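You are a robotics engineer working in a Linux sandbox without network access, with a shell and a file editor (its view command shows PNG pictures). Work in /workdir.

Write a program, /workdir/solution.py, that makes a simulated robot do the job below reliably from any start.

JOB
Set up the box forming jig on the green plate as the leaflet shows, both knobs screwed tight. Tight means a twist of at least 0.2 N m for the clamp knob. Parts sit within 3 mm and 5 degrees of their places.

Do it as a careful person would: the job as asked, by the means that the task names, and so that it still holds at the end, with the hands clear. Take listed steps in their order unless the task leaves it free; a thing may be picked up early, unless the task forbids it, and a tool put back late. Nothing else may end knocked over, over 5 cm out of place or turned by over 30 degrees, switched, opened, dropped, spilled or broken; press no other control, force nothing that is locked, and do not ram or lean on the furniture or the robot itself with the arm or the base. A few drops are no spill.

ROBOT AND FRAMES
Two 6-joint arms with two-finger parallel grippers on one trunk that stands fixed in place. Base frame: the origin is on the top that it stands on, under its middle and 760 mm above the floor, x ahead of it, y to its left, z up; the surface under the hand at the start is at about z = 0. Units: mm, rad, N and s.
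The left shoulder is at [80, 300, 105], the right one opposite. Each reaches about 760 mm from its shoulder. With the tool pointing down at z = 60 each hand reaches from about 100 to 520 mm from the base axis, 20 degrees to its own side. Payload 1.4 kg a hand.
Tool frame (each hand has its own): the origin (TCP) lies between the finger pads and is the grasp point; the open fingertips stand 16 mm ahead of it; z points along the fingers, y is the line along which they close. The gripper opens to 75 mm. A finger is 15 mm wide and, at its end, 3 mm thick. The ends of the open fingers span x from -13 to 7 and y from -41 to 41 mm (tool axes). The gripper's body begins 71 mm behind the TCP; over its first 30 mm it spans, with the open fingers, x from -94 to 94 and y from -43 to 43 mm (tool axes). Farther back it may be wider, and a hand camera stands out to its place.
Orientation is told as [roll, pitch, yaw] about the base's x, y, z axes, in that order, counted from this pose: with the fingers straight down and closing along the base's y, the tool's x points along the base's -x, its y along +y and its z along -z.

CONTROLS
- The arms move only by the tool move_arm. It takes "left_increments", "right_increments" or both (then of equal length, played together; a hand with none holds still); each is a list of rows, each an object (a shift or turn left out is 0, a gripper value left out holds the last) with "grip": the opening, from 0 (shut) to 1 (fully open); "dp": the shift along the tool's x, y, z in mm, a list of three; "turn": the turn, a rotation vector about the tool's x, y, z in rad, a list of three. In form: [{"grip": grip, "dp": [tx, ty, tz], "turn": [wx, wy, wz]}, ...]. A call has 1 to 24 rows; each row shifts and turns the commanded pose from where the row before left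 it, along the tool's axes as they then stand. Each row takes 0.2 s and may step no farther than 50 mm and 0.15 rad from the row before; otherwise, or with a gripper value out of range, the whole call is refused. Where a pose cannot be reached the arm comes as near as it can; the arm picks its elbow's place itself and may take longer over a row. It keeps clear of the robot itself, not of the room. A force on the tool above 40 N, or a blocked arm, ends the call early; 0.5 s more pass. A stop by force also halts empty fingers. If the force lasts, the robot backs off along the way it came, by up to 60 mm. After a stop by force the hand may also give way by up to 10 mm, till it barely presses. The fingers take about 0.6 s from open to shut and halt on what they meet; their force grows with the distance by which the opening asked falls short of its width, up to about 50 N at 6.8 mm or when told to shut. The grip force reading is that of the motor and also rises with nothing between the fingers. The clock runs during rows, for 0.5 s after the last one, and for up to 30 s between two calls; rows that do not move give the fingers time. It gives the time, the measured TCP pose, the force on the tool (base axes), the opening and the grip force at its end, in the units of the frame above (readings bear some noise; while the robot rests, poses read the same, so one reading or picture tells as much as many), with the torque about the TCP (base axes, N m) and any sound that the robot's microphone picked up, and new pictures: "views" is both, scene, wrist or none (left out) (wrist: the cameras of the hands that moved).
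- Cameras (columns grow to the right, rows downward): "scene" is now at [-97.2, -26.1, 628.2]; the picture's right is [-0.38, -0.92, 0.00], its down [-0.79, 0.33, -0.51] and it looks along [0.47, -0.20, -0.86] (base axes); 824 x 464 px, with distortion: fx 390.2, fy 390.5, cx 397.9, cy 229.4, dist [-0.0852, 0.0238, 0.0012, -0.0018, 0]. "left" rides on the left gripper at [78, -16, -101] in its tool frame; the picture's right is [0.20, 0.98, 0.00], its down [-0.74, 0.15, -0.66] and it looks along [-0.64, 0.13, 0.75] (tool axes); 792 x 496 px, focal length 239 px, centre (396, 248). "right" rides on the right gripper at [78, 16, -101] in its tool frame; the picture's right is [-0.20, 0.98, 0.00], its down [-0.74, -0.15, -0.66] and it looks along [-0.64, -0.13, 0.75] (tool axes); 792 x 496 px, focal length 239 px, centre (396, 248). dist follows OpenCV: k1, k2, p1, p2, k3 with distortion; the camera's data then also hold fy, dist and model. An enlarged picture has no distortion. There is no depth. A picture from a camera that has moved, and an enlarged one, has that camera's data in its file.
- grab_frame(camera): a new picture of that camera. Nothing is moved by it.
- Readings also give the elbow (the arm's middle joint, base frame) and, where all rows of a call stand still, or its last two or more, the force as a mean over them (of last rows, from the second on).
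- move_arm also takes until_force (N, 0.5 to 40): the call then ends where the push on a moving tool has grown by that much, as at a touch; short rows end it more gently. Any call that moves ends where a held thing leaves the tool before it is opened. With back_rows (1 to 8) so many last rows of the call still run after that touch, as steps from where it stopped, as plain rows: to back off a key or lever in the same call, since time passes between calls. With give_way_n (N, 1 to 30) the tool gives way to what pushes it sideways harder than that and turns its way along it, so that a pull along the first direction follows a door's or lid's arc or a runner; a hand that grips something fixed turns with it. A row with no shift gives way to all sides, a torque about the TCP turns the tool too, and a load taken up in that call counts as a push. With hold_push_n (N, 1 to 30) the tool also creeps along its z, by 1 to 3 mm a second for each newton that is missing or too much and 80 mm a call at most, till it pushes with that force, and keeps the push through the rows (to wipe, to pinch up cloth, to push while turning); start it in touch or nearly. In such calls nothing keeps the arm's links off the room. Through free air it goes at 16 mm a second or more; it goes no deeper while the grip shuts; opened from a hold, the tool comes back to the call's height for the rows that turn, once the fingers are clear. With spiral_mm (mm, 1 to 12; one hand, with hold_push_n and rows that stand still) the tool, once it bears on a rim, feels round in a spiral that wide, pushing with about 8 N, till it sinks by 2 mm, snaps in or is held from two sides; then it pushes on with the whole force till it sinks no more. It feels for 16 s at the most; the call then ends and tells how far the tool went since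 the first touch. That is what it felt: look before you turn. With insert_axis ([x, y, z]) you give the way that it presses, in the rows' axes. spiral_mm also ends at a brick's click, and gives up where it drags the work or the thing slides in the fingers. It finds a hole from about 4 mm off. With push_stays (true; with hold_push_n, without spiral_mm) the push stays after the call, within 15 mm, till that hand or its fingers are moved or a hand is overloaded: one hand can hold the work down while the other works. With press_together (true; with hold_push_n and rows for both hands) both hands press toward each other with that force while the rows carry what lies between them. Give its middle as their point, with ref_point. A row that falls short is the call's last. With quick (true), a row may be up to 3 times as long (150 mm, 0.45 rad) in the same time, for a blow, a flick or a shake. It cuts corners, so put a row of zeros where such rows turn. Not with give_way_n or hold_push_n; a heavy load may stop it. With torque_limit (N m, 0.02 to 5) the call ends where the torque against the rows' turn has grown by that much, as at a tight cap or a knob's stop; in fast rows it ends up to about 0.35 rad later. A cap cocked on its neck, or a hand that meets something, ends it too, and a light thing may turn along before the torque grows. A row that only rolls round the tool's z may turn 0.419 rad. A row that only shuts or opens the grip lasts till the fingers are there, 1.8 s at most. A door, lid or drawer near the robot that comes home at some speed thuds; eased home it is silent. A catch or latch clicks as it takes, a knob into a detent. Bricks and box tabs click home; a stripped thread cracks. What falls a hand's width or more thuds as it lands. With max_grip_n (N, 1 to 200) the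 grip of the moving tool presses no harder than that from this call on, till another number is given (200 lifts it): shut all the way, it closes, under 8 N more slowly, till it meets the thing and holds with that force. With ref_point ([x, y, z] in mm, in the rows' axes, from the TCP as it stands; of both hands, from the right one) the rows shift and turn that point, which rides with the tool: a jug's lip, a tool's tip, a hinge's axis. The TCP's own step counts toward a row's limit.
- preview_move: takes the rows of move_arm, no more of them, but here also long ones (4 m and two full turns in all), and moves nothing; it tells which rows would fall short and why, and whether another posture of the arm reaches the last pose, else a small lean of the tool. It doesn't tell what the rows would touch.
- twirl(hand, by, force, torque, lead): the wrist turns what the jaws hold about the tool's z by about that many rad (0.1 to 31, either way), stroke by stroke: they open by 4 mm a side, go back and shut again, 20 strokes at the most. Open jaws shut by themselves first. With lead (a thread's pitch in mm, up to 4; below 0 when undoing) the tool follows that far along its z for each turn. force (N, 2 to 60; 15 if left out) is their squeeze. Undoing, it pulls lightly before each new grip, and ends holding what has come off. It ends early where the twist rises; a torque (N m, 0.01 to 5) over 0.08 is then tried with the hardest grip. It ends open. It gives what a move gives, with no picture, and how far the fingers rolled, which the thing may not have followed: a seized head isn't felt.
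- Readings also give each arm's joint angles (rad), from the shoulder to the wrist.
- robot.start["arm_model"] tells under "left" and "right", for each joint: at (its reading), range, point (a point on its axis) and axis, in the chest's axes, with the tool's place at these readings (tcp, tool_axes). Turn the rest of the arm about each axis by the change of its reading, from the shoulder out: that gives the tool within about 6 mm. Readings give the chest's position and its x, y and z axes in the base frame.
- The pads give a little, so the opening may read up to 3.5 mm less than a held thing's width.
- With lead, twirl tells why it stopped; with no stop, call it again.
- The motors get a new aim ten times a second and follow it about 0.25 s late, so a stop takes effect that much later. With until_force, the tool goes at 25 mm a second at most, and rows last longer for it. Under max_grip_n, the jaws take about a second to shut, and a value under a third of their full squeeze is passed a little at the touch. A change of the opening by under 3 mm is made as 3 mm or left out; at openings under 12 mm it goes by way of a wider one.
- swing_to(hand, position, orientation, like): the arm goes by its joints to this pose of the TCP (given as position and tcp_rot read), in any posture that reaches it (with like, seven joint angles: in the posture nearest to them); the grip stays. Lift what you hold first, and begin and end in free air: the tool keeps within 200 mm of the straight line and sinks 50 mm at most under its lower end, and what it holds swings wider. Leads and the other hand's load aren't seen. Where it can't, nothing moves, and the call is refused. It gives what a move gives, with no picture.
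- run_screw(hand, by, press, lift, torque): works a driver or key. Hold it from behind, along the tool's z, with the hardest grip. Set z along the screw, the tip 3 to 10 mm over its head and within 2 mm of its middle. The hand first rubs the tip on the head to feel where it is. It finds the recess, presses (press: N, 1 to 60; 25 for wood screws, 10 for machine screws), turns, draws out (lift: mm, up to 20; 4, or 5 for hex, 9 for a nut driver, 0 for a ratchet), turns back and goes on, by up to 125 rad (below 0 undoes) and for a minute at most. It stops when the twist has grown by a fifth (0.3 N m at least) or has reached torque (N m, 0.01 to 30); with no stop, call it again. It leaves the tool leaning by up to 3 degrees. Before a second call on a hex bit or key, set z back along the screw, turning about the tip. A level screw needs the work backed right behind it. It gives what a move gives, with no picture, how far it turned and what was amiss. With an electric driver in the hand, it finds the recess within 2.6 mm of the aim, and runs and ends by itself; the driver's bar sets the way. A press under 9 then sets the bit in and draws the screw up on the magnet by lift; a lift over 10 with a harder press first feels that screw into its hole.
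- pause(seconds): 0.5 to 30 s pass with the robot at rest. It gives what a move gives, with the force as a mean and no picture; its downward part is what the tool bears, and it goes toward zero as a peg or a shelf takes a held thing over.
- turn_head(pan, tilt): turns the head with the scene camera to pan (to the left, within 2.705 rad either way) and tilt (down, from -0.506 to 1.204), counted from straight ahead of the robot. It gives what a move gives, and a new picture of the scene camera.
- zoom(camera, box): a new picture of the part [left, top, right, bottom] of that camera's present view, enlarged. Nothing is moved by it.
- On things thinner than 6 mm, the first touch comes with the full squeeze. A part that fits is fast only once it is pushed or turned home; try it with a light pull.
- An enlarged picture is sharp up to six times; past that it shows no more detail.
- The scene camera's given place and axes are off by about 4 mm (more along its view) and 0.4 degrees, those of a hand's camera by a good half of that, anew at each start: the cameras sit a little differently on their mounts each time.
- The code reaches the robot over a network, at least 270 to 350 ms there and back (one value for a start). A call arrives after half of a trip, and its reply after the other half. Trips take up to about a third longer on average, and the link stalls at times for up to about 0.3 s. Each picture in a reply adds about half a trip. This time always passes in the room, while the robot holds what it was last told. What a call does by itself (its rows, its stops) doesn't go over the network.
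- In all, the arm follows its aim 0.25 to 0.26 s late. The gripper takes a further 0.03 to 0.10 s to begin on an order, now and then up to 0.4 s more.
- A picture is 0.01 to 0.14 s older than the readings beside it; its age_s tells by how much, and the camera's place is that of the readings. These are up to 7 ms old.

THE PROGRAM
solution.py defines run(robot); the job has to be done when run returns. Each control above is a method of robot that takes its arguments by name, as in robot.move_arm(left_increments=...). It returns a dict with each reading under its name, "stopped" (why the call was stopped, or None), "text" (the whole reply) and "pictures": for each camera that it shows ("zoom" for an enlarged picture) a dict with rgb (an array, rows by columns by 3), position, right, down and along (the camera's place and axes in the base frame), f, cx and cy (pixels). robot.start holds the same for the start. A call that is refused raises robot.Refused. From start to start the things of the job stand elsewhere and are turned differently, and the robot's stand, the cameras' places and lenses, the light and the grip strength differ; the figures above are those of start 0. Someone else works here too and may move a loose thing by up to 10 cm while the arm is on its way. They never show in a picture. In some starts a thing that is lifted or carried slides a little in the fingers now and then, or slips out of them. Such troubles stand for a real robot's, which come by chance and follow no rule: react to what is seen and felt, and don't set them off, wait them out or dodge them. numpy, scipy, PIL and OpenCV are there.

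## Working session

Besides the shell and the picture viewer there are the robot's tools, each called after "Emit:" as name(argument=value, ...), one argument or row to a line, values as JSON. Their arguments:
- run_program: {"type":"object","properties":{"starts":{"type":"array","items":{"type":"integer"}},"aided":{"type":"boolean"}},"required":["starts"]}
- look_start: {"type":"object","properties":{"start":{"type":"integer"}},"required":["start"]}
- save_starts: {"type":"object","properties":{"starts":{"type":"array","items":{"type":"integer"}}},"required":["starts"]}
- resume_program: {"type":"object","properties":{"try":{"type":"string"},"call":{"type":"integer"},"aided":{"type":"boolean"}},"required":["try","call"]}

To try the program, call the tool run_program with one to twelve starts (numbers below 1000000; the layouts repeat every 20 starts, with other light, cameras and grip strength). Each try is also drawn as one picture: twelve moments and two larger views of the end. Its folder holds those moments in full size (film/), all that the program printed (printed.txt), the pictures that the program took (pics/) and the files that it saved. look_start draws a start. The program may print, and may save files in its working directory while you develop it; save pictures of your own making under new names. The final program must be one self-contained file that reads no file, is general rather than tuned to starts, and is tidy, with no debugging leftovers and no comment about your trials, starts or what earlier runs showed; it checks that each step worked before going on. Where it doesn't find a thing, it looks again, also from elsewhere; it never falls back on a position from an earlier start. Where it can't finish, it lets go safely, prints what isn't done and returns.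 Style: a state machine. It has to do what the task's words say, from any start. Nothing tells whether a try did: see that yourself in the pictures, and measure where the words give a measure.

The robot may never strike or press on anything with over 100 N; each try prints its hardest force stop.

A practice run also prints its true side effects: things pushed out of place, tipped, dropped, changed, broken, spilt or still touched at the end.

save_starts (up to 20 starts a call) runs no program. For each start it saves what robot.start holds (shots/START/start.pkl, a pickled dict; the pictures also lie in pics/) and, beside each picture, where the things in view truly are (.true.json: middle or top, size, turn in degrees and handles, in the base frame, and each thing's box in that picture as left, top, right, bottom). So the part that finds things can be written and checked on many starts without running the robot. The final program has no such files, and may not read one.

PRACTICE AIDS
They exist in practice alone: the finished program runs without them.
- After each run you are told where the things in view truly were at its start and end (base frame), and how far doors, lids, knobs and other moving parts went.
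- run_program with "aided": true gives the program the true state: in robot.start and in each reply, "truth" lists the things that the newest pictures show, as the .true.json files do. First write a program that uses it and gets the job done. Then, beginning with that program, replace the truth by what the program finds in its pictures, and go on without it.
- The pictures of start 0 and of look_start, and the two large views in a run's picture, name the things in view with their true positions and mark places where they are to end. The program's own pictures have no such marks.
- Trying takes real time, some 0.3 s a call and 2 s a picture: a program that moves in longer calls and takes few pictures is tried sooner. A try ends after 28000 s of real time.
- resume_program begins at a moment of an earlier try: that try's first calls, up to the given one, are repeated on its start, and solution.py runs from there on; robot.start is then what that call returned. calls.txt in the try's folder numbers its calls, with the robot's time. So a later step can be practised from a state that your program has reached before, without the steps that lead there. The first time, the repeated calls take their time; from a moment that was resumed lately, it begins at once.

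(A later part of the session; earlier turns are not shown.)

```bash
cd /workdir; cat src/i_job.py
```

```text
# ---------------------------------------------------------------- the job

class Job:
    """The state machine. Each state is a method that does one step, checks it and names the next state."""
    SETBACKS, TWIST, PITCH = 36, 0.36, 1.0

    def __init__(self, robot):
        self.robot = robot
        self.arms = [Arm(robot, hand) for hand in HANDS]
        self.bench = Bench(robot, self.arms)
        self.state, self.plan, self.mapping = 'survey', None, np.eye(4)
        self.setbacks, self.head_view, self.searches, self.doubts, self.calibrated = 0, 0, 0, 0, False

    def step(self):
        try:
            self.state = getattr(self, self.state)()
        except Exception as trouble:
            print('Setback in state %s: %s' % (self.state, trouble))
            self.setbacks += 1
            self.shun()
            if self.state == 'finish':
                self.state = None
            else:
                self.state = 'recover' if self.setbacks < self.SETBACKS + 3 else 'finish'

    def shun(self):
        """Makes the hand's pose at which a step failed dearer, so that the next plan differs."""
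        plan = self.plan
        if self.state in ('approach', 'grip') and plan:
            plan.arm.shunned.append(plan.part.pose @ plan.grasp)
        elif self.state in ('carry', 'aim', 'retry', 'insert', 'centre', 'thread') and plan.arm.load:
            plan.arm.shunned.append(plan.target @ plan.grasp)

    def run(self):
        while self.state:
            self.step()
        undone = [slot.kind for slot in self.bench.slots if not slot.done]
        print('Not done: %s.' % ', '.join(undone) if undone else 'The jig is set up.')

    def make_way(self, arm=None):
        for other in self.arms:
            if other is not arm:
                other.park(self.bench.terrain())

    def look(self, arm, focus=None):
        view = self.bench.look(arm, focus)
        self.mapping = view.mapping
        return view

    def goal(self, height):
        """The hand's pose that holds its load this high above the target."""
        plan = self.plan
        return self.mapping @ pose(None, plan.aside + UP * height) @ plan.target @ inverse(plan.arm.load.pose)

    def height(self):
        return self.plan.arm.pose[2, 3] - self.goal(0)[2, 3]

    def survey(self):
        self.make_way()
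        self.head_view += 1
        self.bench.survey(self.head_view - 1)
        self.head_view = 0
        return 'choose' if self.calibrated else 'calibrate'

    def calibrate(self):
        """Each hand's camera sees the plate from two sides, which shows the errors of that arm."""
        for arm in self.arms:
            self.make_way(arm)
            way = self.bench.plate.pose[:2, 3] - arm.chain.foot[:2]
            place, good = arm.chain.foot[:2] + min(length(way), 390) * unit(way), 0
            for turn in (0, -0.8, 0.4, -0.4):
                arm.travel(hand_down(*place, 95, math.atan2(way[1], way[0]) + turn * arm.outward), self.bench.terrain())
                good += self.look(arm).shows(self.bench.plate)
                if good == 2:
                    break
            else:
                raise Setback('the %s hand does not see the plate' % arm.name)
        self.calibrated = True
        return 'choose'

    def plan_for(self, part):
        """The next transfer of this part; where no slot is within easy reach, it may lead to a stage."""
        bench = self.bench
        others = Terrain([body for body in bench.loose if body is not part], floor=0)
        places = [(bench.plate.pose @ slot.frame, slot) for slot in bench.empty(part.kind)]
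        places = [place for place in places if others.gap(place[0], part.shape.points(), 3) > -3]
        source, terrain = bench.terrain(part, part), bench.terrain(part)
        plan = first_transfer(part, places, self.arms, source, terrain) if places else None
        if not plan or plan.cost > 8:
            places += [(frame, None) for frame in bench.stages(part, terrain)]
            plan = first_transfer(part, places, self.arms, source, terrain) if places else None
        return plan if plan and plan.cost < np.inf else None

    def choose(self):
        open_slots = [slot for slot in self.bench.slots if not slot.done]
        if not open_slots:
            return 'inspect'
        if self.setbacks >= self.SETBACKS:
            return 'finish'
        kind = open_slots[0].kind
        if any(slot.part for slot in open_slots if slot.kind == kind):
            return 'tighten'
        parts = [part for part in self.bench.loose if part.kind == kind]
        plans = [plan for plan in map(self.plan_for, parts) if plan]
        if not plans:
            return 'search'
        self.plan = min(plans, key=lambda plan: plan.cost)
        return 'approach'

    def search(self):
        """Looks for a missing part from the head's other poses, then with the hands' cameras."""
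        bench = self.bench
        kind = next(slot.kind for slot in bench.slots if not slot.done)
        bench.loose = [part for part in bench.loose if part.kind != kind]
        self.searches += 1
        if self.searches > 6:
            return 'finish'
        self.make_way()
        for number in (1, 2):
            bench.glance(number)
            if any(self.plan_for(part) for part in bench.loose if part.kind == kind):
                return 'choose'
        bench.loose = [part for part in bench.loose if part.kind != kind]
        for arm, radius, bearing in itertools.product(self.arms, (330, 200), (-55, -10, 35)):
            bearing = (bearing + 11 * (self.searches % 3 - 1)) * DEG * arm.outward
            tool = flat(*arm.chain.foot, bearing) @ hand_down(radius, 0, 135)
            if arm.slack(tool) > arm.SLACK and bench.terrain().gap(tool, hand_points(arm.width), 12) > 6:
                self.make_way(arm)
                arm.travel(tool, bench.terrain())
                bench.spot_in(self.look(arm))
                if any(self.plan_for(part) for part in bench.loose if part.kind == kind):
                    return 'choose'
        bench.ghosts = []
        return 'survey'

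    def approach(self):
        """Goes over the part and looks whether it still lies as planned."""
        bench, part = self.bench, self.plan.part
        for _ in range(4):
            arm = self.plan.arm
            self.make_way(arm)
            arm.grip(self.plan.width + PLAY)
            arm.travel(raised(self.plan.hover(part.pose), 5), bench.terrain())
            view = self.look(arm, part)
            if not view.confirms(part):
                found = bench.find_again(view, part)
                self.doubts += 1
                if not found or self.doubts % 3 == 0:
                    bench.ghosts.append(part.pose[:3, 3])
                    raise Setback('the %s is not where it was' % part.kind)
                return 'choose'
            part.trusted = True
            for other in [other for other in bench.loose if view.misses(other)]:
                if not bench.find_again(view, other):
                    bench.loose.append(other)
            for slot in bench.slots:
                if not slot.part and slot.holds(bench.plate, part):
                    bench.loose.remove(part)
                    slot.take(bench.plate, part)
                    return 'choose'
            part.loosen(1.5, 1.5, 2, 3)
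            width, self.plan = self.plan.width, self.plan_for(part)
            if not self.plan:
                raise Setback('the %s cannot be gripped' % part.kind)
            gap = difference(self.plan.hover(part.pose), arm.pose)
            near = length(gap[:2]) < 15 and length(gap[3:]) < 25 * DEG
            if near and self.plan.arm is arm and self.plan.width == width:
                return 'grip'
        raise Setback('no grasp of the %s holds good' % part.kind)

    def grip(self):
        plan, arm, part = self.plan, self.plan.arm, self.plan.part
        arm.settle(raised(self.mapping @ plan.hover(part.pose), -8), 1.2)
        if not self.look(arm, part).shows(part):
            raise Setback('the %s is not where it was' % part.kind)
        tool = self.mapping @ part.pose @ plan.grasp
        along = unit(UP - tool[:3, 1] * tool[2, 1])
        arm.shift(pose(None, along * 24) @ tool)
        arm.settle(tool, 1.0)
        arm.grip(0)
        if abs(arm.width - plan.width) > 4.5:
            self.bench.ghosts.append(part.pose[:3, 3])
            raise Setback('the jaws have missed the %s' % part.kind)
        self.bench.vacate(part)
        offset = difference(inverse(arm.pose) @ tool, np.eye(4)) * [1, 0, 1, 0, 1, 0]
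        arm.load, plan.source = Load(part, nudged(np.eye(4), offset) @ inverse(plan.grasp), arm.width), part.pose
        arm.shift(raised(arm.pose, LIFT))
        return 'carry'

    def carry(self):
        plan = self.plan
        plan.arm.travel(self.goal(plan.entry + 14), self.bench.terrain())
        return 'aim'

    def aim(self):
        """Lines the part up just above its place, by pictures that show both."""
        plan, arm, entry = self.plan, self.plan.arm, self.plan.entry
        for _ in range(5):
            view = self.look(arm)
            if view.misses(*self.bench.jig()) and plan.slot:
                raise Setback('the plate is not where it was')
            askew = plan.slot and plan.slot.twist and tilt_of(self.goal(0) @ pose(DOWN)) > 12 * DEG
            if view.grasp.support()[0] < 0.4 or askew:
                raise Setback('the %s does not lie in the hand as it should' % plan.part.kind)
            gap = difference(self.goal(entry + 4), arm.pose)
            if length(gap[:2]) < 1.0 and abs(gap[2]) < 3 and length(gap[3:]) < 1.0 * DEG:
                break
            arm.settle(self.goal(entry + 4), 0.6)
        if length(gap[:2]) > 5 or length(gap[3:]) > 5 * DEG:
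            return 'retry'
        return 'thread' if plan.slot and plan.slot.twist else 'insert'

    def retry(self):
        """Rises from a place that the part did not enter and aims again, from the second time on a little aside."""
        plan = self.plan
        plan.arm.nudge(10)
        plan.arm.settle(self.goal(plan.entry + 6), 2.0)
        plan.tries += 1
        plan.aside = circle(1.5 * (plan.tries > 1), 0, 4)[plan.tries % 4]
        if plan.tries > 5:
            raise Setback('the %s does not go in' % plan.part.kind)
        return 'aim'

    def insert(self):
        plan, arm, entry = self.plan, self.plan.arm, self.plan.entry
        for level in np.linspace(entry - 9, -3, math.ceil((entry - 6) / 11) + 1):
            arm.shift(self.goal(level), 4.0)
            if arm.touching and not plan.slot:
                break
            if self.height() > max(level + 5.5, 1.5):
                arm.shift(self.goal(level), 4.0)
            if self.height() > max(level + 6, 9 if plan.part.kind == 'stick' else 4) and plan.slot:
                return 'retry'
            if plan.slot and plan.part.kind == 'former' and 0 < level < 12:
                return 'centre'
        return 'release'

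    def centre(self):
        """The former has play in its pocket and a push would shift it, so it is lined up just above the plate."""
        arm = self.plan.arm
        for _ in range(4):
            arm.settle(self.goal(0.7), 0.6)
            self.look(arm)
            if length(difference(self.goal(0), arm.pose)[:2]) < 0.7 and self.height() < 2:
                break
        return 'release' if self.height() < 4 else 'retry'

    def thread(self):
        """Presses the knob on its stud, turns it and tries by a light pull whether the thread has caught."""
        plan, arm = self.plan, self.plan.arm
        arm.shift(self.goal(plan.slot.entry - 8), 4.0)
        arm.shift(swivelled(arm.pose, -plan.slot.twist))
        pressed = self.height()
        arm.nudge(19)
        if self.height() > pressed + 2.5:
            arm.nudge(5)
            arm.shift(swivelled(arm.pose, plan.slot.twist))
            return 'retry'
        arm.nudge(-10)
        plan.outcome = swivelled(raised(plan.target, plan.slot.entry - 1), -plan.slot.twist)
        return 'release'

    def release(self):
        plan, arm, part, bench = self.plan, self.plan.arm, self.plan.part, self.bench
        part.pose = plan.outcome
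        part.loosen(*((2, 3, 3, 3) if plan.slot else (4, 2, 3, 6)))
        bench.loose.append(part)
        arm.load = None
        arm.grip(arm.width + PLAY)
        arm.shift(raised(arm.pose, lift_for(part.shape, part.pose, arm.pose)))
        view = self.look(arm, part)
        if not view.shows(part):
            raise Setback('the %s is not where it was put' % part.kind)
        if plan.slot and plan.slot.holds(bench.plate, part):
            bench.loose.remove(part)
            plan.slot.take(bench.plate, part)
            bench.ghosts, self.searches, self.doubts = [], 0, 0
        elif plan.slot:
            raise Setback('the %s does not sit in its place' % part.kind)
        bench.check_jig(view)
        return 'choose'

    def tighten(self):
        """Runs a knob down its thread stroke by stroke, and twists it tight."""
        bench = self.bench
        slot = next(slot for slot in bench.slots if slot.part and not slot.done)
        knob, seat, reach = slot.part, (bench.plate.pose @ slot.frame)[:3, 3], PINCHES['knob'][0][0][2] + 7.0
        arm, yaw, span = widest_stroke(self.arms, seat + UP * reach, bench.terrain(knob))
        self.make_way(arm)
        arm.grip(42)
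        arm.travel(hand_down(*seat + UP * (reach + LIFT), yaw), bench.terrain())
        height, friction, stopped = knob.pose[2, 3] - seat[2], [0.05], False
        for stroke in range(30):
            if stroke % 4 == 0 or stopped:
                knob.pose = flat(*seat + UP * height, yaw_of(knob.pose))
                knob.loosen(0.5, 1.5, 0.5, 5)
                view = self.look(arm, knob)
                if view.misses(*bench.jig()) or view.misses(knob):
                    raise Setback('the knob is not on its stud')
                height = max(0, knob.pose[2, 3] - seat[2])
            start = self.mapping @ hand_down(*seat + UP * (reach + height), yaw)
            arm.settle(start, 1.2)
            arm.grip(0)
            if abs(arm.width - 26) > 3:
                raise Setback('the jaws have missed the knob')
            if stopped and self.twist(arm, np.median(friction)):
                arm.grip(42)
                arm.shift(raised(arm.pose, LIFT))
                knob.pose = flat(*seat, yaw_of(knob.pose))
                slot.done = True
                return 'choose'
            sink = min(height, self.PITCH * span / (2 * math.pi))
            press = 4 if stroke < 2 and height > slot.entry / 2 else 0
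            stopped = arm.shift(raised(swivelled(start, -span), -sink - press), torque_limit=0.25)
            if not stopped:
                friction.append(abs(arm.torque))
                height -= sink
            arm.grip(42)
            arm.shift(start)
        raise Setback('the knob does not get tight')

    def twist(self, arm, friction):
        """Turns on in small steps and tells whether the twist has grown enough beyond the joints' friction."""
        twists = []
        for _ in range(18):
            arm.play([{'turn': [0, 0, 0.06]}, {}, {}])
            twists.append(arm.torque - friction)
            if len(twists) > 1 and min(twists[-2:]) > self.TWIST:
                break
        arm.play([{'turn': [0, 0, -0.12]}])
        return sorted(twists)[-2] > 0.27

    def recover(self):
        """Puts down what a hand still holds, opens the jaws, rises, and begins anew from a look at everything."""
        for arm in self.arms:
            if arm.load and self.plan.slot:
                self.plan.target, self.plan.outcome, self.plan.slot = self.plan.source, self.plan.source, None
                arm.shift(raised(arm.pose, 15))
                return 'carry'
            if not arm.parked:
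                self.let_go(arm)
        return 'survey'

    def let_go(self, arm):
        if arm.load:
            drop = self.bench.terrain().gap(arm.pose, carry(arm.load.pose, arm.load.shape.points()), 2)
            arm.load = None
            arm.shift(raised(arm.pose, -drop), 8.0)
        arm.grip(min(arm.width + PLAY, arm.OPEN))
        arm.play(arm.rows([arm.upward(arm.pose, max(arm.pose[2, 3], min(arm.pose[2, 3] + 50, 135)))], 20.0))

    def inspect(self):
        """With the hands clear, looks whether every part still sits in its place."""
        self.make_way()
        self.bench.survey(0)
        return 'finish' if all(slot.done for slot in self.bench.slots) else 'choose'

    def finish(self):
        for arm in self.arms:
            if not arm.parked:
                self.let_go(arm)
        self.make_way()


def run(robot):
    Job(robot).run()
```

```bash
cd /workdir; sed -n 150,260p runs/026_start121/log.txt | cut -c1-260; cat src/f_find.py | sed -n 1,70p
```

```text
  v247 0.3s plate 0.73/102 C [ 0.4  0.9 -0.5  0.   0.1  0.2] focus 0.84/145 at [397.8 186.6   8.8] tilt 0.7 
#254 t=396 carry
#255 t=399 aim
  v256 0.3s plate 0.73/209 C [ 0.7 -0.3 -0.2 -0.1  0.  -0. ] held 0.83/112 slip [ 0.4 -0.1 -0.8  0.   0.   0.1] off [-0.1  4.5 45.2  0.5 -0.7 -0.1] 
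  v261 0.3s plate 0.71/181 C [ 0.5 -0.5  0.2 -0.2  0.   0. ] held 0.83/112 slip [ 0.3 -0.  -1.  -0.1 -0.1  0. ] off [ 0.7  0.1 33.5  0.2 -0.   0.2] 
#261 t=404 insert
  height 0.4 [-0.6, 1.2, -1.5]
#265 t=412 release
  v268 0.3s plate 0.64/218 C [ 1.   0.3  0.2 -0.2  0.   0.1] focus 0.84/138 at [361.3 -54.6   8.2] tilt 0.3 seat [ 0.7 -0.7  0.2 -0.3 -0.1 -0.1] 
#268 t=415 choose
== knob right cost 0.6 w 26 steep 0 from [ 212.1 -242.9    5.8] to [218.6 -53.5  32. ] slot 0.5s
#268 t=415 approach
  v274 0.5s plate 0.82/170 C [-0.2  0.1 -0.2 -0.1  0.1  0. ] focus 0.76/132 at [ 212.  -239.2    7.9] tilt 0.0 
  = knob right cost 0.0 w 26 steep 0 from [ 212.  -239.2    7.9] to [218.6 -53.5  32. ] slot 1.0s
#274 t=431 grip
  v277 0.6s plate 0.81/167 C [-0.6 -0.1  0.1 -0.1  0.1  0.2] focus 0.75/136 at [ 211.8 -239.1    8.1] tilt 0.0 
#281 t=441 carry
#282 t=446 aim
  v284 1.9s plate 0.81/233 C [-0.8  0.  -0.3 -0.1 -0.  -0.1] held 0.66/56 slip [-0.3  0.2  0.3 -0.1  0.5 -0.2] off [-0.   0.9 23.1 -0.5  0.1  0.1] 
  v292 0.5s plate 0.81/197 C [-0.5 -0.1 -0.1 -0.  -0.  -0.1] held 0.69/58 slip [ 0.5  0.2 -0.3 -0.1 -0.6 -0.2] off [-0.3  0.6 12.   1.2 -0.1 -0.1] 
  v296 0.4s plate 0.82/193 C [-0.6 -0.1 -0.3 -0.1 -0.1  0.1] held 0.69/58 slip [ 0.4  0.2 -0.3 -0.1 -0.3 -0.6] off [ 0.2  0.2 10.9 -0.4  0.1  0.3] 
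#296 t=459 thread
  height 21.9 [3.6, 5.3, 1.1]
#301 t=471 retry
#304 t=474 aim
  v306 0.5s plate 0.82/191 C [ 0.1 -0.1 -0.4 -0.  -0.1 -0. ] held 0.72/60 slip [ 0. -0. -0.  0.  0.  0.] off [ -0.9  -4.8  12.2 -14.8   0.4  -0.6] 
!! Setback in state aim: the knob does not lie in the hand as it should
#306 t=474 recover
#307 t=477 carry
#308 t=482 aim
  v310 1.8s plate 0.78/156 C [ 0.2  0.2 -0.3 -0.2  0.  -0. ] held 0.71/59 slip [-0.1 -0.   0.2 -0.2 -0.3  0.1] off [ 0.5  1.3 26.1  0.5 -0.8  0.4] 
  v313 0.5s plate 0.77/145 C [ 0.2  0.4  0.5  0.1 -0.2  0.1] held 0.77/59 slip [-0.1 -0.1  0.5 -0.2 -0.4  0.6] off [ 0.  -0.8 13.1 -0.2 -0.1 -0.7] 
#313 t=486 insert
  height 0.0 [-0.9, 1.3, 5.2]
#315 t=491 release
  v319 0.4s plate 0.76/172 C [ 0.1  0.1 -0.2 -0.  -0.  -0. ] focus 0.75/156 at [ 213.6 -239.4    8.8] tilt 0.0 seat [ 1.8 -0.3  0.7 -0.  -0.   2.2] 
#319 t=494 choose
== knob right cost 0.0 w 26 steep 0 from [ 213.6 -239.4    8.8] to [218.6 -53.5  32. ] slot 0.5s
#319 t=494 approach
  v323 0.5s plate 0.79/193 C [-0.4 -0.1  0.   0.   0.1 -0.2] focus 0.77/136 at [ 213.9 -239.6    8.7] tilt 0.0 
  = knob right cost 0.0 w 26 steep 0 from [ 213.9 -239.6    8.7] to [218.6 -53.5  32. ] slot 0.8s
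#323 t=498 grip
  v326 0.5s plate 0.80/176 C [-0.   0.2  0.7 -0.1 -0.   0.1] focus 0.76/136 at [ 213.9 -239.7    8.5] tilt 0.0 
#331 t=510 carry
#332 t=514 aim
  v334 1.9s plate 0.71/325 C [-0.6  0.4 -0.2 -0.  -0.1  0.1] held 0.61/57 slip [-0.2  0.1  1.  -0.2  0.3  0.4] off [ 1.  -1.5 22.6 -0.4 -0.  -0.8] 
  v342 1.6s plate 0.72/252 C [ 0.   0.  -0.1  0.1 -0.1  0. ] held 0.64/56 slip [-0.2  0.2  1.1  0.   0.3  0.5] off [ 0.3  1.  11.3  0.1 -0.4 -0.1] 
  v350 1.5s plate 0.73/266 C [-0.6  0.4 -0.4  0.  -0.   0.1] held 0.65/58 slip [ 0.6  0.1  0.5 -0.1 -0.5  0.3] off [ 0.4 -1.5 10.7  0.7  0.3  0.1] 
  v354 1.6s plate 0.73/238 C [ 0.2 -0.2 -0.2 -0.  -0.1 -0. ] held 0.62/56 slip [-0.1  0.2  1.1 -0.   0.3  0.5] off [-0.8  1.4  9.4 -0.8 -0.  -0.2] 
  v360 1.5s plate 0.73/258 C [ 0.5 -0.4 -0.3  0.  -0.  -0.2] held 0.63/55 slip [ 0.5  0.1  0.6 -0.1 -0.4 -0.1] off [-0.5 -0.6 11.3  0.8  0.4  0.9] 
#362 t=549 thread
  height 8.1 [0.2, -0.8, 0.1]
#366 t=556 release
  v370 0.4s plate 0.79/292 C [ 0.4 -0.4  0.  -0.1  0.1 -0.2] focus 0.78/134 at [218.1 -53.9  38.9] tilt 0.0 seat [-0.5 -0.4  1.4  0.  -0.   3. ] 
#370 t=559 choose
#370 t=559 tighten
  v374 0.3s plate 0.80/284 C [-0.2  0.6 -0.3  0.2 -0.1  0. ] focus 0.71/135 at [218.9 -54.3  39.2] tilt 0.0 
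  v398 0.5s plate 0.78/233 C [-0.2  0.5  0.   0.1 -0.   0. ] focus 0.63/146 at [218.8 -54.2  36.8] tilt 0.0 
  v417 0.5s plate 0.80/227 C [ 0.1  0.6  0.2  0.1 -0.   0. ] focus 0.63/146 at [218.7 -54.1  34.8] tilt 0.0 
  v437 0.5s plate 0.79/230 C [-0.2  0.4  0.2  0.1 -0.   0. ] focus 0.64/144 at [218.8 -54.2  33.1] tilt 0.0 
   #444 move_arm stopped in row 4 (right hand): the torque grew by the amount asked; the commanded pose is now the measured one
  v448 0.5s plate 0.79/229 C [-0.1  0.6  0.   0.1 -0.   0.1] focus 0.61/146 at [218.7 -54.1  32.4] tilt 0.0 
  twists [16. 22. 30. 39. 36. 38. 45.] friction 0.05
#459 t=780 choose
== knob right cost 1.2 w 26 steep 3 from [ 240.6 -286.7    8.1] to [360.6 -54.   32. ] slot 0.3s
#459 t=780 approach
  v463 0.6s plate 0.79/24 C [-0.3  1.  -0.3 -0.1  0.2 -0.1] focus 0.73/133 at [ 241.3 -289.8    9.2] tilt 0.0 
  = knob right cost 1.2 w 26 steep 0 from [ 241.3 -289.8    9.2] to [360.6 -54.   32. ] slot 1.0s
#463 t=785 grip
  v466 0.6s plate 0.55/34 C [-0.5  0.9 -0.4 -0.2  0.2  0.1] focus 0.69/138 at [ 241.  -290.1    9.6] tilt 0.0 
#470 t=795 carry
#471 t=798 aim
  v473 0.5s plate 0.82/302 C [ 0.4 -0.1  0.1 -0.1  0.  -0.2] held 0.68/59 slip [0.3 0.4 0.8 0.1 0.  0.4] off [-1.1  1.3 20.6  0.4 -0.5 -0.3] 
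  v480 0.6s plate 0.82/252 C [ 0.5  0.5  0.1 -0.1  0.1 -0.2] held 0.71/64 slip [-0.  0. -0.  0.  0.  0.] off [ 2.2 -2.5 10.9 -9.3 -8.8  0.1] 
!! Setback in state aim: the knob does not lie in the hand as it should
#480 t=804 recover
#481 t=807 carry
#482 t=810 aim
  v484 0.7s plate 0.78/39 C [-0.9 -0.4 -0.4  0.  -0.  -0. ] held 0.73/60 slip [ 0.1 -0.  -0.  -0.2 -0.2  0.3] off [ 0.5  1.6 26.8  0.5  0.2 -0.2] 
  v490 0.5s plate 0.78/30 C [-1.1 -0.3 -0.3 -0.1  0.1  0.2] held 0.74/60 slip [ 0.1  0.   0.1 -0.1 -0.3  0.4] off [-0.  -0.  13.   0.1 -0.1 -0.3] 
#490 t=817 insert
  height -0.5 [-0.2, 1.2, 3.4]
#492 t=821 release
  v496 0.6s plate 0.69/27 C [-0.7  0.  -0.9 -0.2  0.1  0.1] focus 0.73/150 at [ 241.  -290.5    9.3] tilt 0.0 seat [ 0.  -0.3 -0.3 -0.  -0.   0.2] 
#496 t=824 choose
== knob right cost 1.2 w 26 steep 0 from [ 241.  -290.5    9.3] to [360.6 -54.   32. ] slot 0.3s
#496 t=824 approach
  v500 0.6s plate 0.37/55 C [-0.3  0.6 -0.3 -0.2  0.1  0.1] focus 0.71/130 at [ 241.2 -290.7    9.9] tilt 0.0 LOW plate:0.37/55
  = knob right cost 1.1 w 26 steep 0 from [ 241.2 -290.7    9.9] to [360.6 -54.   32. ] slot 1.0s
#500 t=829 grip
  v503 0.6s plate 0.59/36 C [-0.5  0.8 -0.5 -0.1  0.1  0.1] focus 0.71/138 at [ 241.3 -290.9    9.9] tilt 0.0 
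#507 t=839 carry
#508 t=842 aim
  v510 0.5s plate 0.79/271 C [ 0.7 -0.   0.4 -0.  -0.1 -0.2] held 0.68/59 slip [-0.4  0.3  1.  -0.1  0.3  1.4] off [-1.9 -0.5 24.8  0.1 -0.5 -1.6] 
  v518 2.2s plate 0.81/237 C [ 0.9 -0.  -0.4 -0.2  0.1 -0.1] held 0.66/59 slip [ 0.1  0.2  2.  -0.1  0.4 -0.4] off [ 0.8  0.8 14.3  0.5 -0.6  1.8] 
  v522 0.5s plate 0.81/231 C [ 0.6  0.4  0.  -0.1  0.1 -0.1] held 0.69/59 slip [ 0.3  0.4  1.6  0.1 -0.   1.2] off [ 0.1 -1.1  9.5  0.1  0.3 -2. ] 
  v530 0.5s plate 0.80/234 C [ 0.6  0.3  0.1 -0.1  0.  -0.1] held 0.66/59 slip [ 0.2  0.4  1.7  0.  -0.1  1.4] off [-1.2  0.5  9.7 -0.3 -0.1 -0.2] 
  v533 0.5s plate 0.80/235 C [ 1.6 -0.6  0.2 -0.  -0.  -0.2] held 0.67/57 slip [-0.2  0.2  2.  -0.2  0.3  0.6] off [-1.1  1.4 10.1 -0.4 -0.3  0.9] 
#539 t=874 thread
  height 22.6 [1.6, -0.4, 1.2]
#544 t=884 retry
#547 t=887 aim
  v549 0.5s plate 0.81/235 C [ 1.1  0.1  0.   0.1  0.  -0.1] held 0.69/64 slip [-0.1  0.3  1.7  0.   0.   3.1] off [ 0.3 -1.  12.4  0.3 -0.1 -2.8] 
  v552 0.5s plate 0.80/226 C [0.5 0.7 0.3 0.1 0.  0.1] held 0.68/62 slip [-0.3  0.3  1.7  0.1  0.1  3. ] off [ 0.3 -0.1 10.2  0.2 -0.1  0. ] 
#552 t=890 thread
  height 8.1 [3.2, 2.9, 1.9]
#556 t=899 release
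  v560 0.5s plate 0.75/313 C [0.5 0.5 0.5 0.  0.1 0.1] focus 0.72/131 at [360.6 -55.3  40. ] tilt 0.0 seat [-0.  -1.3  2.5  0.  -0.  -1.7] 
#560 t=902 choose
#560 t=902 tighten
  v564 0.4s plate 0.76/286 C [ 1.1 -0.2  0.   0.2 -0.  -0.1] focus 0.68/132 at [360.7 -54.7  39.1] tilt 0.0 


# ---------------------------------------------------------------- finding things

def resting(turn, height):
    return pose(rotation(np.array(turn) * DEG), [0, 0, height])


# The ways in which each thing can lie on level ground; the first is the right way up.
RESTS = {'plate': [np.eye(4)], 'leaflet': [np.eye(4)], 'former': [np.eye(4)],
         'block': [np.eye(4), resting([0, 90, 0], 22), resting([63.64, -63.64, 0], 12.7)],
         'fence': [np.eye(4), resting([90, 0, 0], 15), resting([0, 90, 0], 58)],
         'knob': [np.eye(4), resting([0, 90, 0], 13.7), resting([180, 0, 0], 20.8), resting([0, 52, 0], 6.0)],
         'stick': [np.eye(4), resting([0, 88.4, 0], 7.85)]}
SMALL = ('knob', 'stick')
BENCH = np.array([[60, -680], [560, 480]])


def nearest_rest(kind, frame):
    """The way of lying that comes nearest to this pose in the slope of the part's axis, and the angle between them."""
    rest = min(RESTS[kind], key=lambda rest: abs(tilt_of(frame) - tilt_of(rest)))
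    return rest, abs(tilt_of(frame) - tilt_of(rest))


def doubt_of(kind, frame, *deviations):
    """The covariance of a part's pose; a knob's lobes may stand anywhere round its axis."""
    spin = np.append([0, 0, 0], frame[:3, 2]) * 13 * DEG * (kind == 'knob')
    return spread(*deviations) + np.outer(spin, spin)


def tumble(fit, knob):
    """A knob may lean on something or lie askew in the jaws. Where its fit is poor, every other attitude is tried."""
    def fitted(frame):
        body = Body(knob.shape, frame)
        doubt = levered(doubt_of('knob', frame, 2.5, 3, 9, 9), -13 * frame[:3, 2])
        return Fit(fit.views, [body], {body: doubt}, fit.blockers, fit.riders).solve(2)

    if fit.closure(knob) > 0.62:
        return fit
    middle, tilts = pose(None, carry(knob.pose, 13 * UP)), zip(range(0, 181, 30), (1, 6, 10, 12, 10, 6, 1))
    fits = [fitted(middle @ spins(2, turn) @ spins(1, tilt * DEG) @ flat(0, 0, -13))
            for tilt, count in tilts for turn in np.arange(count) * 2 * math.pi / count]
    best = max((fitted(each.bodies[0].pose) for each in sorted(fits, key=Fit.surplus)[-5:]), key=Fit.surplus)
    turned = tilt_of(inverse(knob.pose) @ best.bodies[0].pose) > 12 * DEG
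    return best if turned and best.surplus() > fitted(knob.pose).surplus() + 2 else fit


class Finder:
    """Looks for things anywhere in a picture: by colour first, then by outline, then by an exact fit."""
    SURE = 0.57
    LIKELY = {'plate': 0.37, 'leaflet': 0.33, 'block': 0.4, 'fence': 0.5, 'knob': 0.37, 'former': 0.45, 'stick': 0.42}
    DOUBTS = {'plate': (10, 8, 0.4, 2), 'leaflet': (8, 3, 1, 2)}

    def __init__(self, picture, camera):
        self.picture, self.camera = picture, camera
        self.colours, self.known = picture.colours().copy(), []
        self.random = np.random.default_rng(1)

    def explain(self, body, covers=False):
        """Leaves a body's own colours out of the search, or all that it covers above the height of a part."""
        self.known.append(body)
        spots = body.shape.spots
        for planes, _, _, points in body.shape.solids:
            own = spots[(spots[:, :3] @ planes[:, :3].T + planes[:, 3]).max(1) < 1.5, 6]
            if covers and len(own):
                points = np.maximum(points, [-np.inf, -np.inf, 22])
            local = carry(inverse(self.camera.pose) @ body.pose, points)
            if local[:, 2].max() > 20:
                pixels = np.clip(self.picture.project(local[local[:, 2] > 10]), -2e4, 2e4)
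                hull = cv2.convexHull(np.round(pixels / 2).astype(np.int32))
```

```bash
cd /workdir; cat src/h_bench.py; cat dev/rp.py
```

```text
# ---------------------------------------------------------------- what is where

class Part(Body):
    """A part is trusted once a hand's camera has shown it clearly."""

    def __init__(self, kind, frame):
        super().__init__(SHAPES[kind], frame)
        self.kind, self.doubt, self.trusted = kind, None, False

    def level(self):
        """A small part's tilt is hard to see: where it is slight, the part is set level. Tells whether it is so."""
        rest, angle = nearest_rest(self.kind, self.pose)
        if self.kind not in SMALL or angle > (7.5 if self.kind == 'knob' else 4) * DEG:
            return False
        middle, excess = self.shape.corners.mean(0), tilt_of(self.pose) - tilt_of(rest)
        turned = rotation(unit(np.cross(self.pose[:3, 2], UP)) * excess) @ self.pose[:3, :3]
        self.pose = pose(turned, carry(self.pose, middle) - turned @ middle)
        return True

    def surface(self, eye):
        """So is its distance: where it would reach into the table, it is brought nearer to the eye."""
        way, sunk = eye - self.pose[:3, 3], -carry(self.pose, self.shape.points())[:, 2].min()
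        if self.kind in SMALL and sunk > 0:
            self.pose = pose(None, way * sunk / way[2]) @ self.pose

    def loosen(self, xy, z, tilt, yaw):
        """Sets how far the pose may be off, in mm and degrees."""
        tilt = min(tilt, 1) if self.level() else tilt
        self.doubt = doubt_of(self.kind, self.pose, xy, z, tilt, yaw)


class Load(Body):
    """A part in a hand, with poses in the tool's frame: as it was taken, and as it was last seen."""

    def __init__(self, part, frame, width):
        super().__init__(part.shape, frame)
        self.kind, self.taken, self.width = part.kind, frame, width


class Slot:
    """A place in the jig, in the plate's frame. A part enters it at this height above its seat, a knob with a twist."""

    def __init__(self, kind, frame, entry, twist=0.0):
        self.kind, self.frame, self.entry, self.twist = kind, frame, entry, twist
        self.part, self.done, self.queried = None, False, False

    def holds(self, plate, part):
        """Whether the part is on its pins, in its pocket or on its thread; nothing else could be so near its seat."""
        local = inverse(plate.pose @ self.frame) @ part.pose
        turned = 0 if self.kind in SMALL else wrap(yaw_of(local), 2 * math.pi / SYMMETRY[self.kind])
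        aside, height, tilt = {'knob': (4, self.entry + 4, 12), 'former': (2.6, 7, 5)}.get(self.kind, (7, 7, 5))
        return part.kind == self.kind and length(local[:2, 3]) < aside and -7 < local[2, 3] < height \
            and tilt_of(local) < tilt * DEG and abs(turned) < 4 * DEG

    def take(self, plate, part):
        """Books the part as being in this slot, with the pose that the slot forces on it."""
        seat = plate.pose @ self.frame
        local = inverse(seat) @ part.pose
        turned = yaw_of(local) if self.twist else 0
        play = {'knob': ([0, 0, 0], [0, 0, np.inf]), 'former': ([-2, -2, 0], [2, 2, 0])}.get(self.kind, (0, 0))
        shift = np.clip(local[:3, 3], *play)
        part.pose, self.part, self.done = seat @ flat(*shift, turned), part, not self.twist


def leaflet_slots():
    """The places of the parts, in the leaflet's order."""
    corners = ((87, 52, 0), (-87, 52, 90), (-87, -52, 180), (87, -52, 270))
    return [*(Slot('block', flat(x, y, PLATE_TOP, yaw * DEG), PIN_TOP - PLATE_TOP) for x, y, yaw in corners),
            *(Slot('fence', flat(*xy, PLATE_TOP), STUD_TOP - PLATE_TOP) for xy in STUDS),
            *(Slot('knob', flat(*xy, PLATE_TOP + FENCE_TOP), STUD_TOP - PLATE_TOP - FENCE_TOP, 0.9) for xy in STUDS),
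            Slot('former', flat(0, 0, PLATE_TOP), BLOCK_TOP),
            Slot('stick', flat(*SOCKET, PLATE_TOP), SOCKET_TOP - PLATE_TOP)]


def enlarged(robot, camera, whole, points, factor):
    """Enlarged parts of a camera's present view, round points that are given in the camera's frame."""
    half = whole.size / (2 * factor)
    middles = np.clip(whole.project(np.asarray(points)), half, whole.size - half)
    return [robot.zoom(camera=camera, box=np.concatenate([middle - half, middle + half]).tolist())['pictures']['zoom']
            for middle in middles]


class View:
    """A picture from a hand's camera, with an enlarged part where it looks at something small."""

    def __init__(self, arm, focus):
        lens = arm.model.lens()
        self.arm, self.camera, self.pictures = arm, Body(None, arm.model.camera(arm.angles)), [arm.picture()]
        self.riders, self.fit, self.mapping = [Body(hand_shape(arm.width), inverse(lens))], None, np.eye(4)
        subject, eye = (arm.load, lens) if arm.load else (focus, self.camera.pose)
        if subject and subject.kind in SMALL:
            middle = carry(inverse(eye) @ subject.pose, UP * subject.shape.corners[:, 2].max() / 2)
            factor = 4 if subject.kind == 'knob' else 2
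            self.pictures += map(Picture, enlarged(arm.robot, arm.name, self.pictures[0], [middle], factor))
        if arm.load:
            self.examine(arm.load, Body(None, lens))
            self.riders.append(Body(arm.load.shape, inverse(lens) @ arm.load.pose))

    def examine(self, load, lens):
        """Finds how the part lies in the hand, first near to how it was taken."""
        pitch, roll = {'knob': (0.7, 5), 'former': (0.8, 0.7), 'stick': (6, 1.2)}.get(load.kind, (3, 1.2))
        fits = []
        for slide, swing in ((2.5, pitch), (6, max(12, 3 * pitch))):
            body = Body(load.shape, load.taken)
            doubt = np.diag(np.array([slide, 1.2, slide, 0.7 * DEG, swing * DEG, roll * DEG]) ** 2)
            fit = Fit([(self.pictures[-1], lens)], [body], {body: levered(doubt, load.taken[:3, 3])}, (), self.riders)
            fits.append((fit.solve(6).closure(body) - 0.1 * len(fits), fit))
            if fits[0][0] > 0.65:
                break
        self.grasp = max(fits, key=lambda entry: entry[0])[1]
        if load.kind == 'knob':
            self.grasp = tumble(self.grasp, self.grasp.bodies[0])
        load.pose = self.grasp.bodies[0].pose
        if length(difference(load.pose, load.taken)[3:]) > 8 * DEG and self.grasp.closure(self.grasp.bodies[0]) > 0.6:
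            load.taken = load.pose

    def shows(self, body):
        support, seen = self.fit.support(body)
        return support > 0.47 and seen > 15

    def confirms(self, part):
        """A part that has been moved may still match in half of its lines, so more is asked of it here."""
        least = 0.42 if part.trusted else 0.47 if part.kind == 'knob' else 0.55
        return self.shows(part) and self.fit.closure(part) > least

    def misses(self, *bodies):
        support, seen = self.fit.support(*bodies)
        return support < 0.3 and seen > 50


class Bench:
    """The plate, the parts and the obstacles as they were last seen."""
    HEAD_VIEWS = ((-0.3, 1.0, [(280, 130), (280, -150), (280, -430)]),
                  (0.35, 1.0, [(200, 330), (420, 280), (150, 90), (400, 0)]),
                  (-0.8, 0.95, [(200, -580), (440, -520), (150, -200), (420, -250)]))

    def __init__(self, robot, arms):
        self.robot, self.arms = robot, arms
        self.slots, self.loose, self.plate, self.ghosts, self.spare = leaflet_slots(), [], None, [], []
        self.fixed, self.mount = [Body(stand_shape([arm.chain.foot for arm in arms]), np.eye(4))], np.eye(4)

    def jig(self):
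        return [self.plate] + [slot.part for slot in self.slots if slot.part] if self.plate else []

    def whole_jig(self):
        shape = Shape()
        for body in self.jig():
            shape.join(body.shape, inverse(self.plate.pose) @ body.pose)
        return Body(shape, self.plate.pose)

    def move_jig(self, frame):
        change = frame @ inverse(self.plate.pose)
        for body in self.jig():
            body.pose = change @ body.pose

    def check_jig(self, view):
        """Each seated part that a hand's camera does not show is reason, once, for a new look from the head."""
        for slot in self.slots:
            if slot.part and not slot.queried and view.misses(slot.part):
                slot.queried = True
                raise Setback('a %s is not seen in its place' % slot.kind)

    def terrain(self, without=None, low=None):
        return Terrain([body for body in self.fixed + self.jig() + self.loose if body is not without], low)

    def vacate(self, part):
        """Books a part as taken. Where the former lay, there is room for other parts."""
        self.loose.remove(part)
        if part.kind == 'former' and not self.spare:
            self.spare = [flat(*part.pose[:2, 3], BOARD_TOP * (part.pose[2, 3] > BOARD_TOP / 2))]

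    def stages(self, part, terrain):
        """Poses in which a part may be put down to be gripped anew: on the plate's middle or where the former lay."""
        sites = [self.plate.pose @ flat(x, 0, PLATE_TOP) for x in (0, -60, 60)] + self.spare
        rests, middle = RESTS[part.kind][part.kind == 'stick':3], part.shape.corners.mean(0)
        frames = [site @ flat(0, 0, 0, yaw) @ flat(*-carry(rest, middle)[:2]) @ rest
                  for site, rest, yaw in itertools.product(sites, rests, np.arange(12) * 30 * DEG)]
        return [frame for frame in frames if terrain.gap(raised(frame, 2), part.shape.points(), 7) > 0]

    def empty(self, kind):
        return [slot for slot in self.slots if slot.kind == kind and not slot.part]

    def missing(self, kind):
        return max(0, len(self.empty(kind)) - sum(part.kind == kind for part in self.loose))

    def scene(self, number):
        """A finder for a large picture from the head."""
        pan, tilt, aims = self.HEAD_VIEWS[number % len(self.HEAD_VIEWS)]
        overview = self.robot.turn_head(pan=pan, tilt=tilt)['pictures']['scene']
        whole = Picture(overview)
        aims = carry(inverse(whole.told), [(x, y, BOARD_TOP) for x, y in aims])
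        picture = mosaic(overview, enlarged(self.robot, 'scene', whole, aims, 2.45))
        finder = Finder(picture, Body(None, picture.told @ self.mount))
        for body in self.fixed + [arm.body() for arm in self.arms]:
            finder.explain(body, covers=True)
        return finder

    def find_plate(self, finder):
        found = finder.find('plate', 1, self.whole_jig().shape if self.plate else None)
        if not found:
            raise Setback('the plate is not in sight')
        return finder.known.pop().pose

    def calibrate_head(self, finder):
        """The plate lies flat on the table, which shows how the head's camera truly sits on its mount."""
        seen = self.find_plate(finder)
        self.plate = Body(SHAPES['plate'], flat(*seen[:2, 3], 0, yaw_of(seen)))
        doubts = {finder.camera: spread(4, 6, 0.4, 0.4), self.plate: spread(15, 0.05, 0.01, 2)}
        fit = Fit([(finder.picture, finder.camera)], [self.plate], doubts, finder.known)
        finder.camera.pose = self.plate.pose @ inverse(seen) @ finder.camera.pose
        fit.solve(0)
        self.mount = inverse(finder.picture.told) @ finder.camera.pose

    def jig_near(self, finder):
        """The pose at which the head's camera shows the jig, if that is about where it was."""
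        jig = self.whole_jig()
        fit = Fit([(finder.picture, finder.camera)], [jig], {jig: spread(6, 3, 0.3, 2)}, finder.known).solve()
        support, seen = fit.support()
        return jig.pose if support > 0.45 and seen > 100 else None

    def align(self, finder, seen, tolerance):
        """Where the jig is seen farther off than the tolerance, it has moved; the rest is the camera's error."""
        sight = seen[:3, 3] - finder.camera.pose[:3, 3]
        frame = flat(*(seen[:3, 3] - sight * seen[2, 3] / sight[2])[:2], 0, yaw_of(seen))
        if length(difference(frame, self.plate.pose) * [1, 1, 0, 0, 0, 150]) > tolerance:
            self.move_jig(frame)
        finder.camera.pose = self.plate.pose @ inverse(seen) @ finder.camera.pose

    def survey(self, number):
        """Looks at everything anew from the head, with the arms out of the way."""
        finder = self.scene(number)
        if self.plate:
            seen, tolerance = self.jig_near(finder), 12 if number % len(self.HEAD_VIEWS) else 2.5
            self.align(finder, self.find_plate(finder) if seen is None else seen, tolerance)
        else:
            self.calibrate_head(finder)
        if len(self.fixed) == 1:
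            self.fixed += [Body(SHAPES['leaflet'], frame) for frame in finder.find('leaflet', 1)]
            finder.explain(self.fixed[-1], covers=True)
        self.loose, blockers = [], list(finder.known)
        self.fill_slots(finder)
        self.spot(finder)
        if self.clear_slots(finder, blockers + self.loose):
            self.spot(finder)

    def glance(self, number):
        """Looks for the missing parts from one of the head's other poses."""
        finder = self.scene(number)
        seen = self.jig_near(finder)
        if seen is not None:
            self.align(finder, seen, np.inf)
        self.spot(finder)

    def fill_slots(self, finder):
        """Books parts that sit in the slots next to be filled."""
        empty = [slot for slot in self.slots if not slot.part]
        for slot in [slot for slot in empty if slot.kind == empty[0].kind]:
            part = Part(slot.kind, raised(self.plate.pose @ slot.frame, slot.entry * bool(slot.twist) / 2))
            play = {'knob': (0.5, 2, 1), 'former': (1.5, 0.3, 0.2), 'stick': (0.3, 0.3, 1)}
            part.loosen(*play.get(slot.kind, (0.4, 0.3, 0.2)), 0.5)
            fit = Fit([(finder.picture, finder.camera)], [part], {part: part.doubt}, finder.known + self.jig()).solve()
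            if finder.quality(slot.kind, part, fit) > 0.45 and slot.holds(self.plate, part):
                slot.take(self.plate, part)

    def clear_slots(self, finder, blockers):
        """Empties the slots whose parts are neither seen nor hidden, and tells whether there were any."""
        seated = [slot for slot in self.slots if slot.part]
        doubts = {body: spread(0.3, 0.3, 0.1, 0.3) for body in self.jig()[1:]}
        fit = Fit([(finder.picture, finder.camera)], self.jig(), doubts, blockers).solve(0) if seated else None
        gone = [slot for slot in seated if fit.support(slot.part)[0] < 0.3 and fit.support(slot.part)[1] > 35]
        for slot in gone:
            slot.part, slot.done = None, False
        return bool(gone)

    def spot(self, finder):
        """Looks for the parts that are missing."""
        for body in self.jig() + self.loose:
            finder.explain(body)
        ground = Terrain(self.jig(), floor=0)
        for kind in ('former', 'stick', 'block', 'fence', 'knob'):
            for frame in finder.find(kind, self.missing(kind), None, ground, self.ghosts) if self.missing(kind) else ():
                part = Part(kind, frame)
                part.loosen(3, 2, 4, 4)
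                sight = np.append(unit(finder.camera.pose[:3, 3] - frame[:3, 3]) * 5, [0, 0, 0])
                part.doubt += np.outer(sight, sight)
                if not any(slot.part and slot.holds(self.plate, part) for slot in self.slots):
                    self.loose.append(part)

    def spot_in(self, view):
        if any(map(self.missing, PINCHES)):
            finder = Finder(view.pictures[0], view.camera)
            for body in self.fixed + [Body(rider.shape, view.camera.pose @ rider.pose) for rider in view.riders]:
                finder.explain(body, covers=True)
            self.spot(finder)

    def find_again(self, view, part):
        """Gives up a loose part's pose and looks for it all over a hand's view."""
        self.loose.remove(part)
        missing = self.missing(part.kind)
        self.spot_in(view)
        return self.missing(part.kind) < missing

    def look(self, arm, focus=None):
        """Fits what a hand's camera shows. The view's mapping leads from the bench's poses to those of that arm."""
        view = View(arm, focus)
        camera, views = view.camera, [(picture, view.camera) for picture in view.pictures]
        near = [part for part in self.loose if length(part.pose[:3, 3] - arm.pose[:3, 3]) < 200 or part is focus]
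        bodies, others = self.jig() + near, [part for part in self.loose if part not in near]
        doubts = {camera: arm.model.camera_doubt(arm.angles)}
        rough = Fit(views[:1], self.jig(), dict(doubts), self.loose, view.riders)
        doubts.update({part: part.doubt for part in near})
        doubts.update({part: spread(0.5, 0.2, 0.2, 0.7) for part in self.jig()[1:] if part is not focus})
        if focus:
            doubts[focus] = focus.doubt
        view.fit = Fit(views, bodies, doubts, others, view.riders)
        support, seen = rough.solve().support()
        if support < 0.45 or seen < 40:
            camera.pose = rough.origin[0]
        for part in near + [focus] * (focus not in near + [None]):
            blockers = [body for body in bodies if body is not part]
            fit = Fit(views[-1:] if part is focus else views[:1], [part], {part: part.doubt}, blockers, view.riders)
            fit.solve()
            found = tumble(fit, part).bodies[0] if part is focus and part in near and part.kind == 'knob' else part
            if found is not part:
                part.pose = view.fit.origin[view.fit.free.index(part)] = found.pose
        view.fit.solve(0)
        if view.shows(self.plate) and view.fit.support(self.plate)[1] > 60:
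            arm.model.learn(arm.model.camera, arm.angles, camera.pose, view.fit.covariance(camera))
        for body, origin in zip(view.fit.free[1:], view.fit.origin[1:]):
            if not view.shows(body):
                body.pose = origin
        if focus:
            focus.level()
            focus.surface(camera.pose[:3, 3])
        view.mapping = arm.model.camera(arm.angles) @ inverse(camera.pose)
        return view
"""Replay tool: from rp import *; looks(run) yields (job, arm, focus, pictures...)"""
import sys,os,glob,pickle,json,re,types
import numpy as np, cv2
sys.path.insert(0,'/workdir/dev')
from mont import mont
code=''.join(open(f).read() for f in sorted(glob.glob('/workdir/src/[a-z]_*.py'))+['/workdir/dev/dev.py'])+'\nRESUME=None;EXPERIMENT=False\n'
os.makedirs('/tmp/rp',exist_ok=True); os.chdir('/tmp/rp'); open('/tmp/rp/_all.py','w').write(code)
exec(compile(code,'/tmp/rp/_all.py','exec'),globals())
class Refused(Exception): pass
class Diverged(Exception): pass
class Replay:
    replay=True; Refused=Refused
    def __init__(s,d):
        s.d=d=glob.glob('/workdir/runs/%s*'%d)[0]; s.R={}
        files=[f for f in sorted(glob.glob(d+'/pics/*.png'),key=lambda f:int(f.split('/')[-1].split('_')[0])) if '/000_' not in f]
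        s.old=not os.path.exists(d+'/replies.pkl')
        if s.old:
            for l in open(d+'/calls.txt'):
                w=l.split(); r={}; k={}
                if w[3] in('grab_frame','zoom','turn_head'):
                    f=files.pop(0); c=f.split('_')[-1][:-4]; r={'pictures':{c:{**json.load(open(f[:-3]+'json')),'file':f}}}; k={'camera':c}
                s.R[int(w[0])]=(w[3],k,r)
        with open('/dev/null' if s.old else d+'/replies.pkl','rb') as f:
            while True:
                try: n,name,k,r=pickle.load(f)
                except EOFError: break
                for c,p in (r.get('pictures') or {}).items(): p['file']=files.pop(0); assert c in p['file'].split('/')[-1]
                s.R[n]=(name,k,r)
        s.start=pickle.load(open('/workdir/shots/%d/start.pkl'%(int(d.split('start')[-1])%20),'rb')); s.n=0
    def reply(s,n):
        r=dict(s.R[n][2]); r['pictures']={c:{**p,'rgb':cv2.imread(p['file'])[...,::-1].copy()} for c,p in (r.get('pictures') or {}).items()}
        return r
    def __getattr__(s,name):
        def f(**k):
            s.n+=1
            if s.R[s.n][0]!=name: raise Diverged('%d: %s, was %s'%(s.n,name,s.R[s.n][0]))
            return s.reply(s.n)
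        return f
    def cks(s): return sorted((int(m.group(1)),os.path.getmtime(f),m.group(2),f) for f in glob.glob(s.d+'/ck*.pkl') for m in [re.search(r'ck(\d+)_(\w+)',f)])
    def job(s,n,state=None):
        f=[c for c in s.cks() if c[0]<=n and state in (None,c[2])][-1]; s.n=f[0]; L=Log(s,f[0])
        with open(f[3],'rb') as h: u=U(h); u.R=L; j=u.load()
        for a in j.arms: a.chain.bulk=Chain(s.start,a.name).bulk
        vars(j).setdefault('doubts',0); vars(j.bench).setdefault('spare',[]); vars(j.bench).setdefault('mount',np.eye(4)); [vars(a).setdefault('touching',False) for a in j.arms]; j.plan and vars(j.plan).setdefault('outcome',j.plan.target); L.job=j; return j
    def at_look(s,n):
        """job as it was when the picture of call n (grab_frame) was asked for"""
        while s.R[n][0]=='zoom': n-=1
        j=s.job(n-1)
        for m in range(s.n+1,n):
            if s.R[m][0]=='move_arm':
                for a in j.arms:
                    if a.name+'_increments' in s.R[m][1]: a.note(s.R[m][2])
        s.n=j.robot.n=n-1
        if s.old:
            a=[a for a in j.arms if a.name==s.R[n][1]['camera']][0]; a.angles=a.chain.angles(Picture(s.reply(n)['pictures'][a.name]).told@inverse(a.model.mount))
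            if j.state=='approach': a.width=j.plan.width+PLAY
        return j,[a for a in j.arms if a.name==s.R[n][1]['camera']][0]
def relook(R,n):
    j,a=R.at_look(n); b=j.bench; focus=j.plan.part if j.state in('approach','grip','release') else None
    if j.state=='release':
        focus.pose=j.plan.outcome; focus.loosen(2,3,3,3); b.loose.append(focus); a.width=a.load.width+PLAY; a.load=None
    if j.state=='tighten':
        focus=next(s for s in b.slots if s.part and not s.done).part; focus.doubt=spread(.5,4,.5,14); a.width=42
    return j,a,focus,b.look(a,focus)
def looks_of(R,kind):
    k=None; st=None
    for l in open(R.d+'/log.txt'):
        m=re.match(r'== (\w+)',l); k=m.group(1) if m else k
        m=re.match(r'#\d+ t=\d+ (\w+)',l); st=m.group(1) if m else st
        m=re.match(r'  v(\d+)',l)
        if m and k==kind: yield int(m.group(1)),st
def tail():
    print_=_print; print_(open('/tmp/rp/log.txt').read(),end=''); os.remove('/tmp/rp/log.txt')
if os.path.exists('log.txt'): os.remove('log.txt')
print=_print
```

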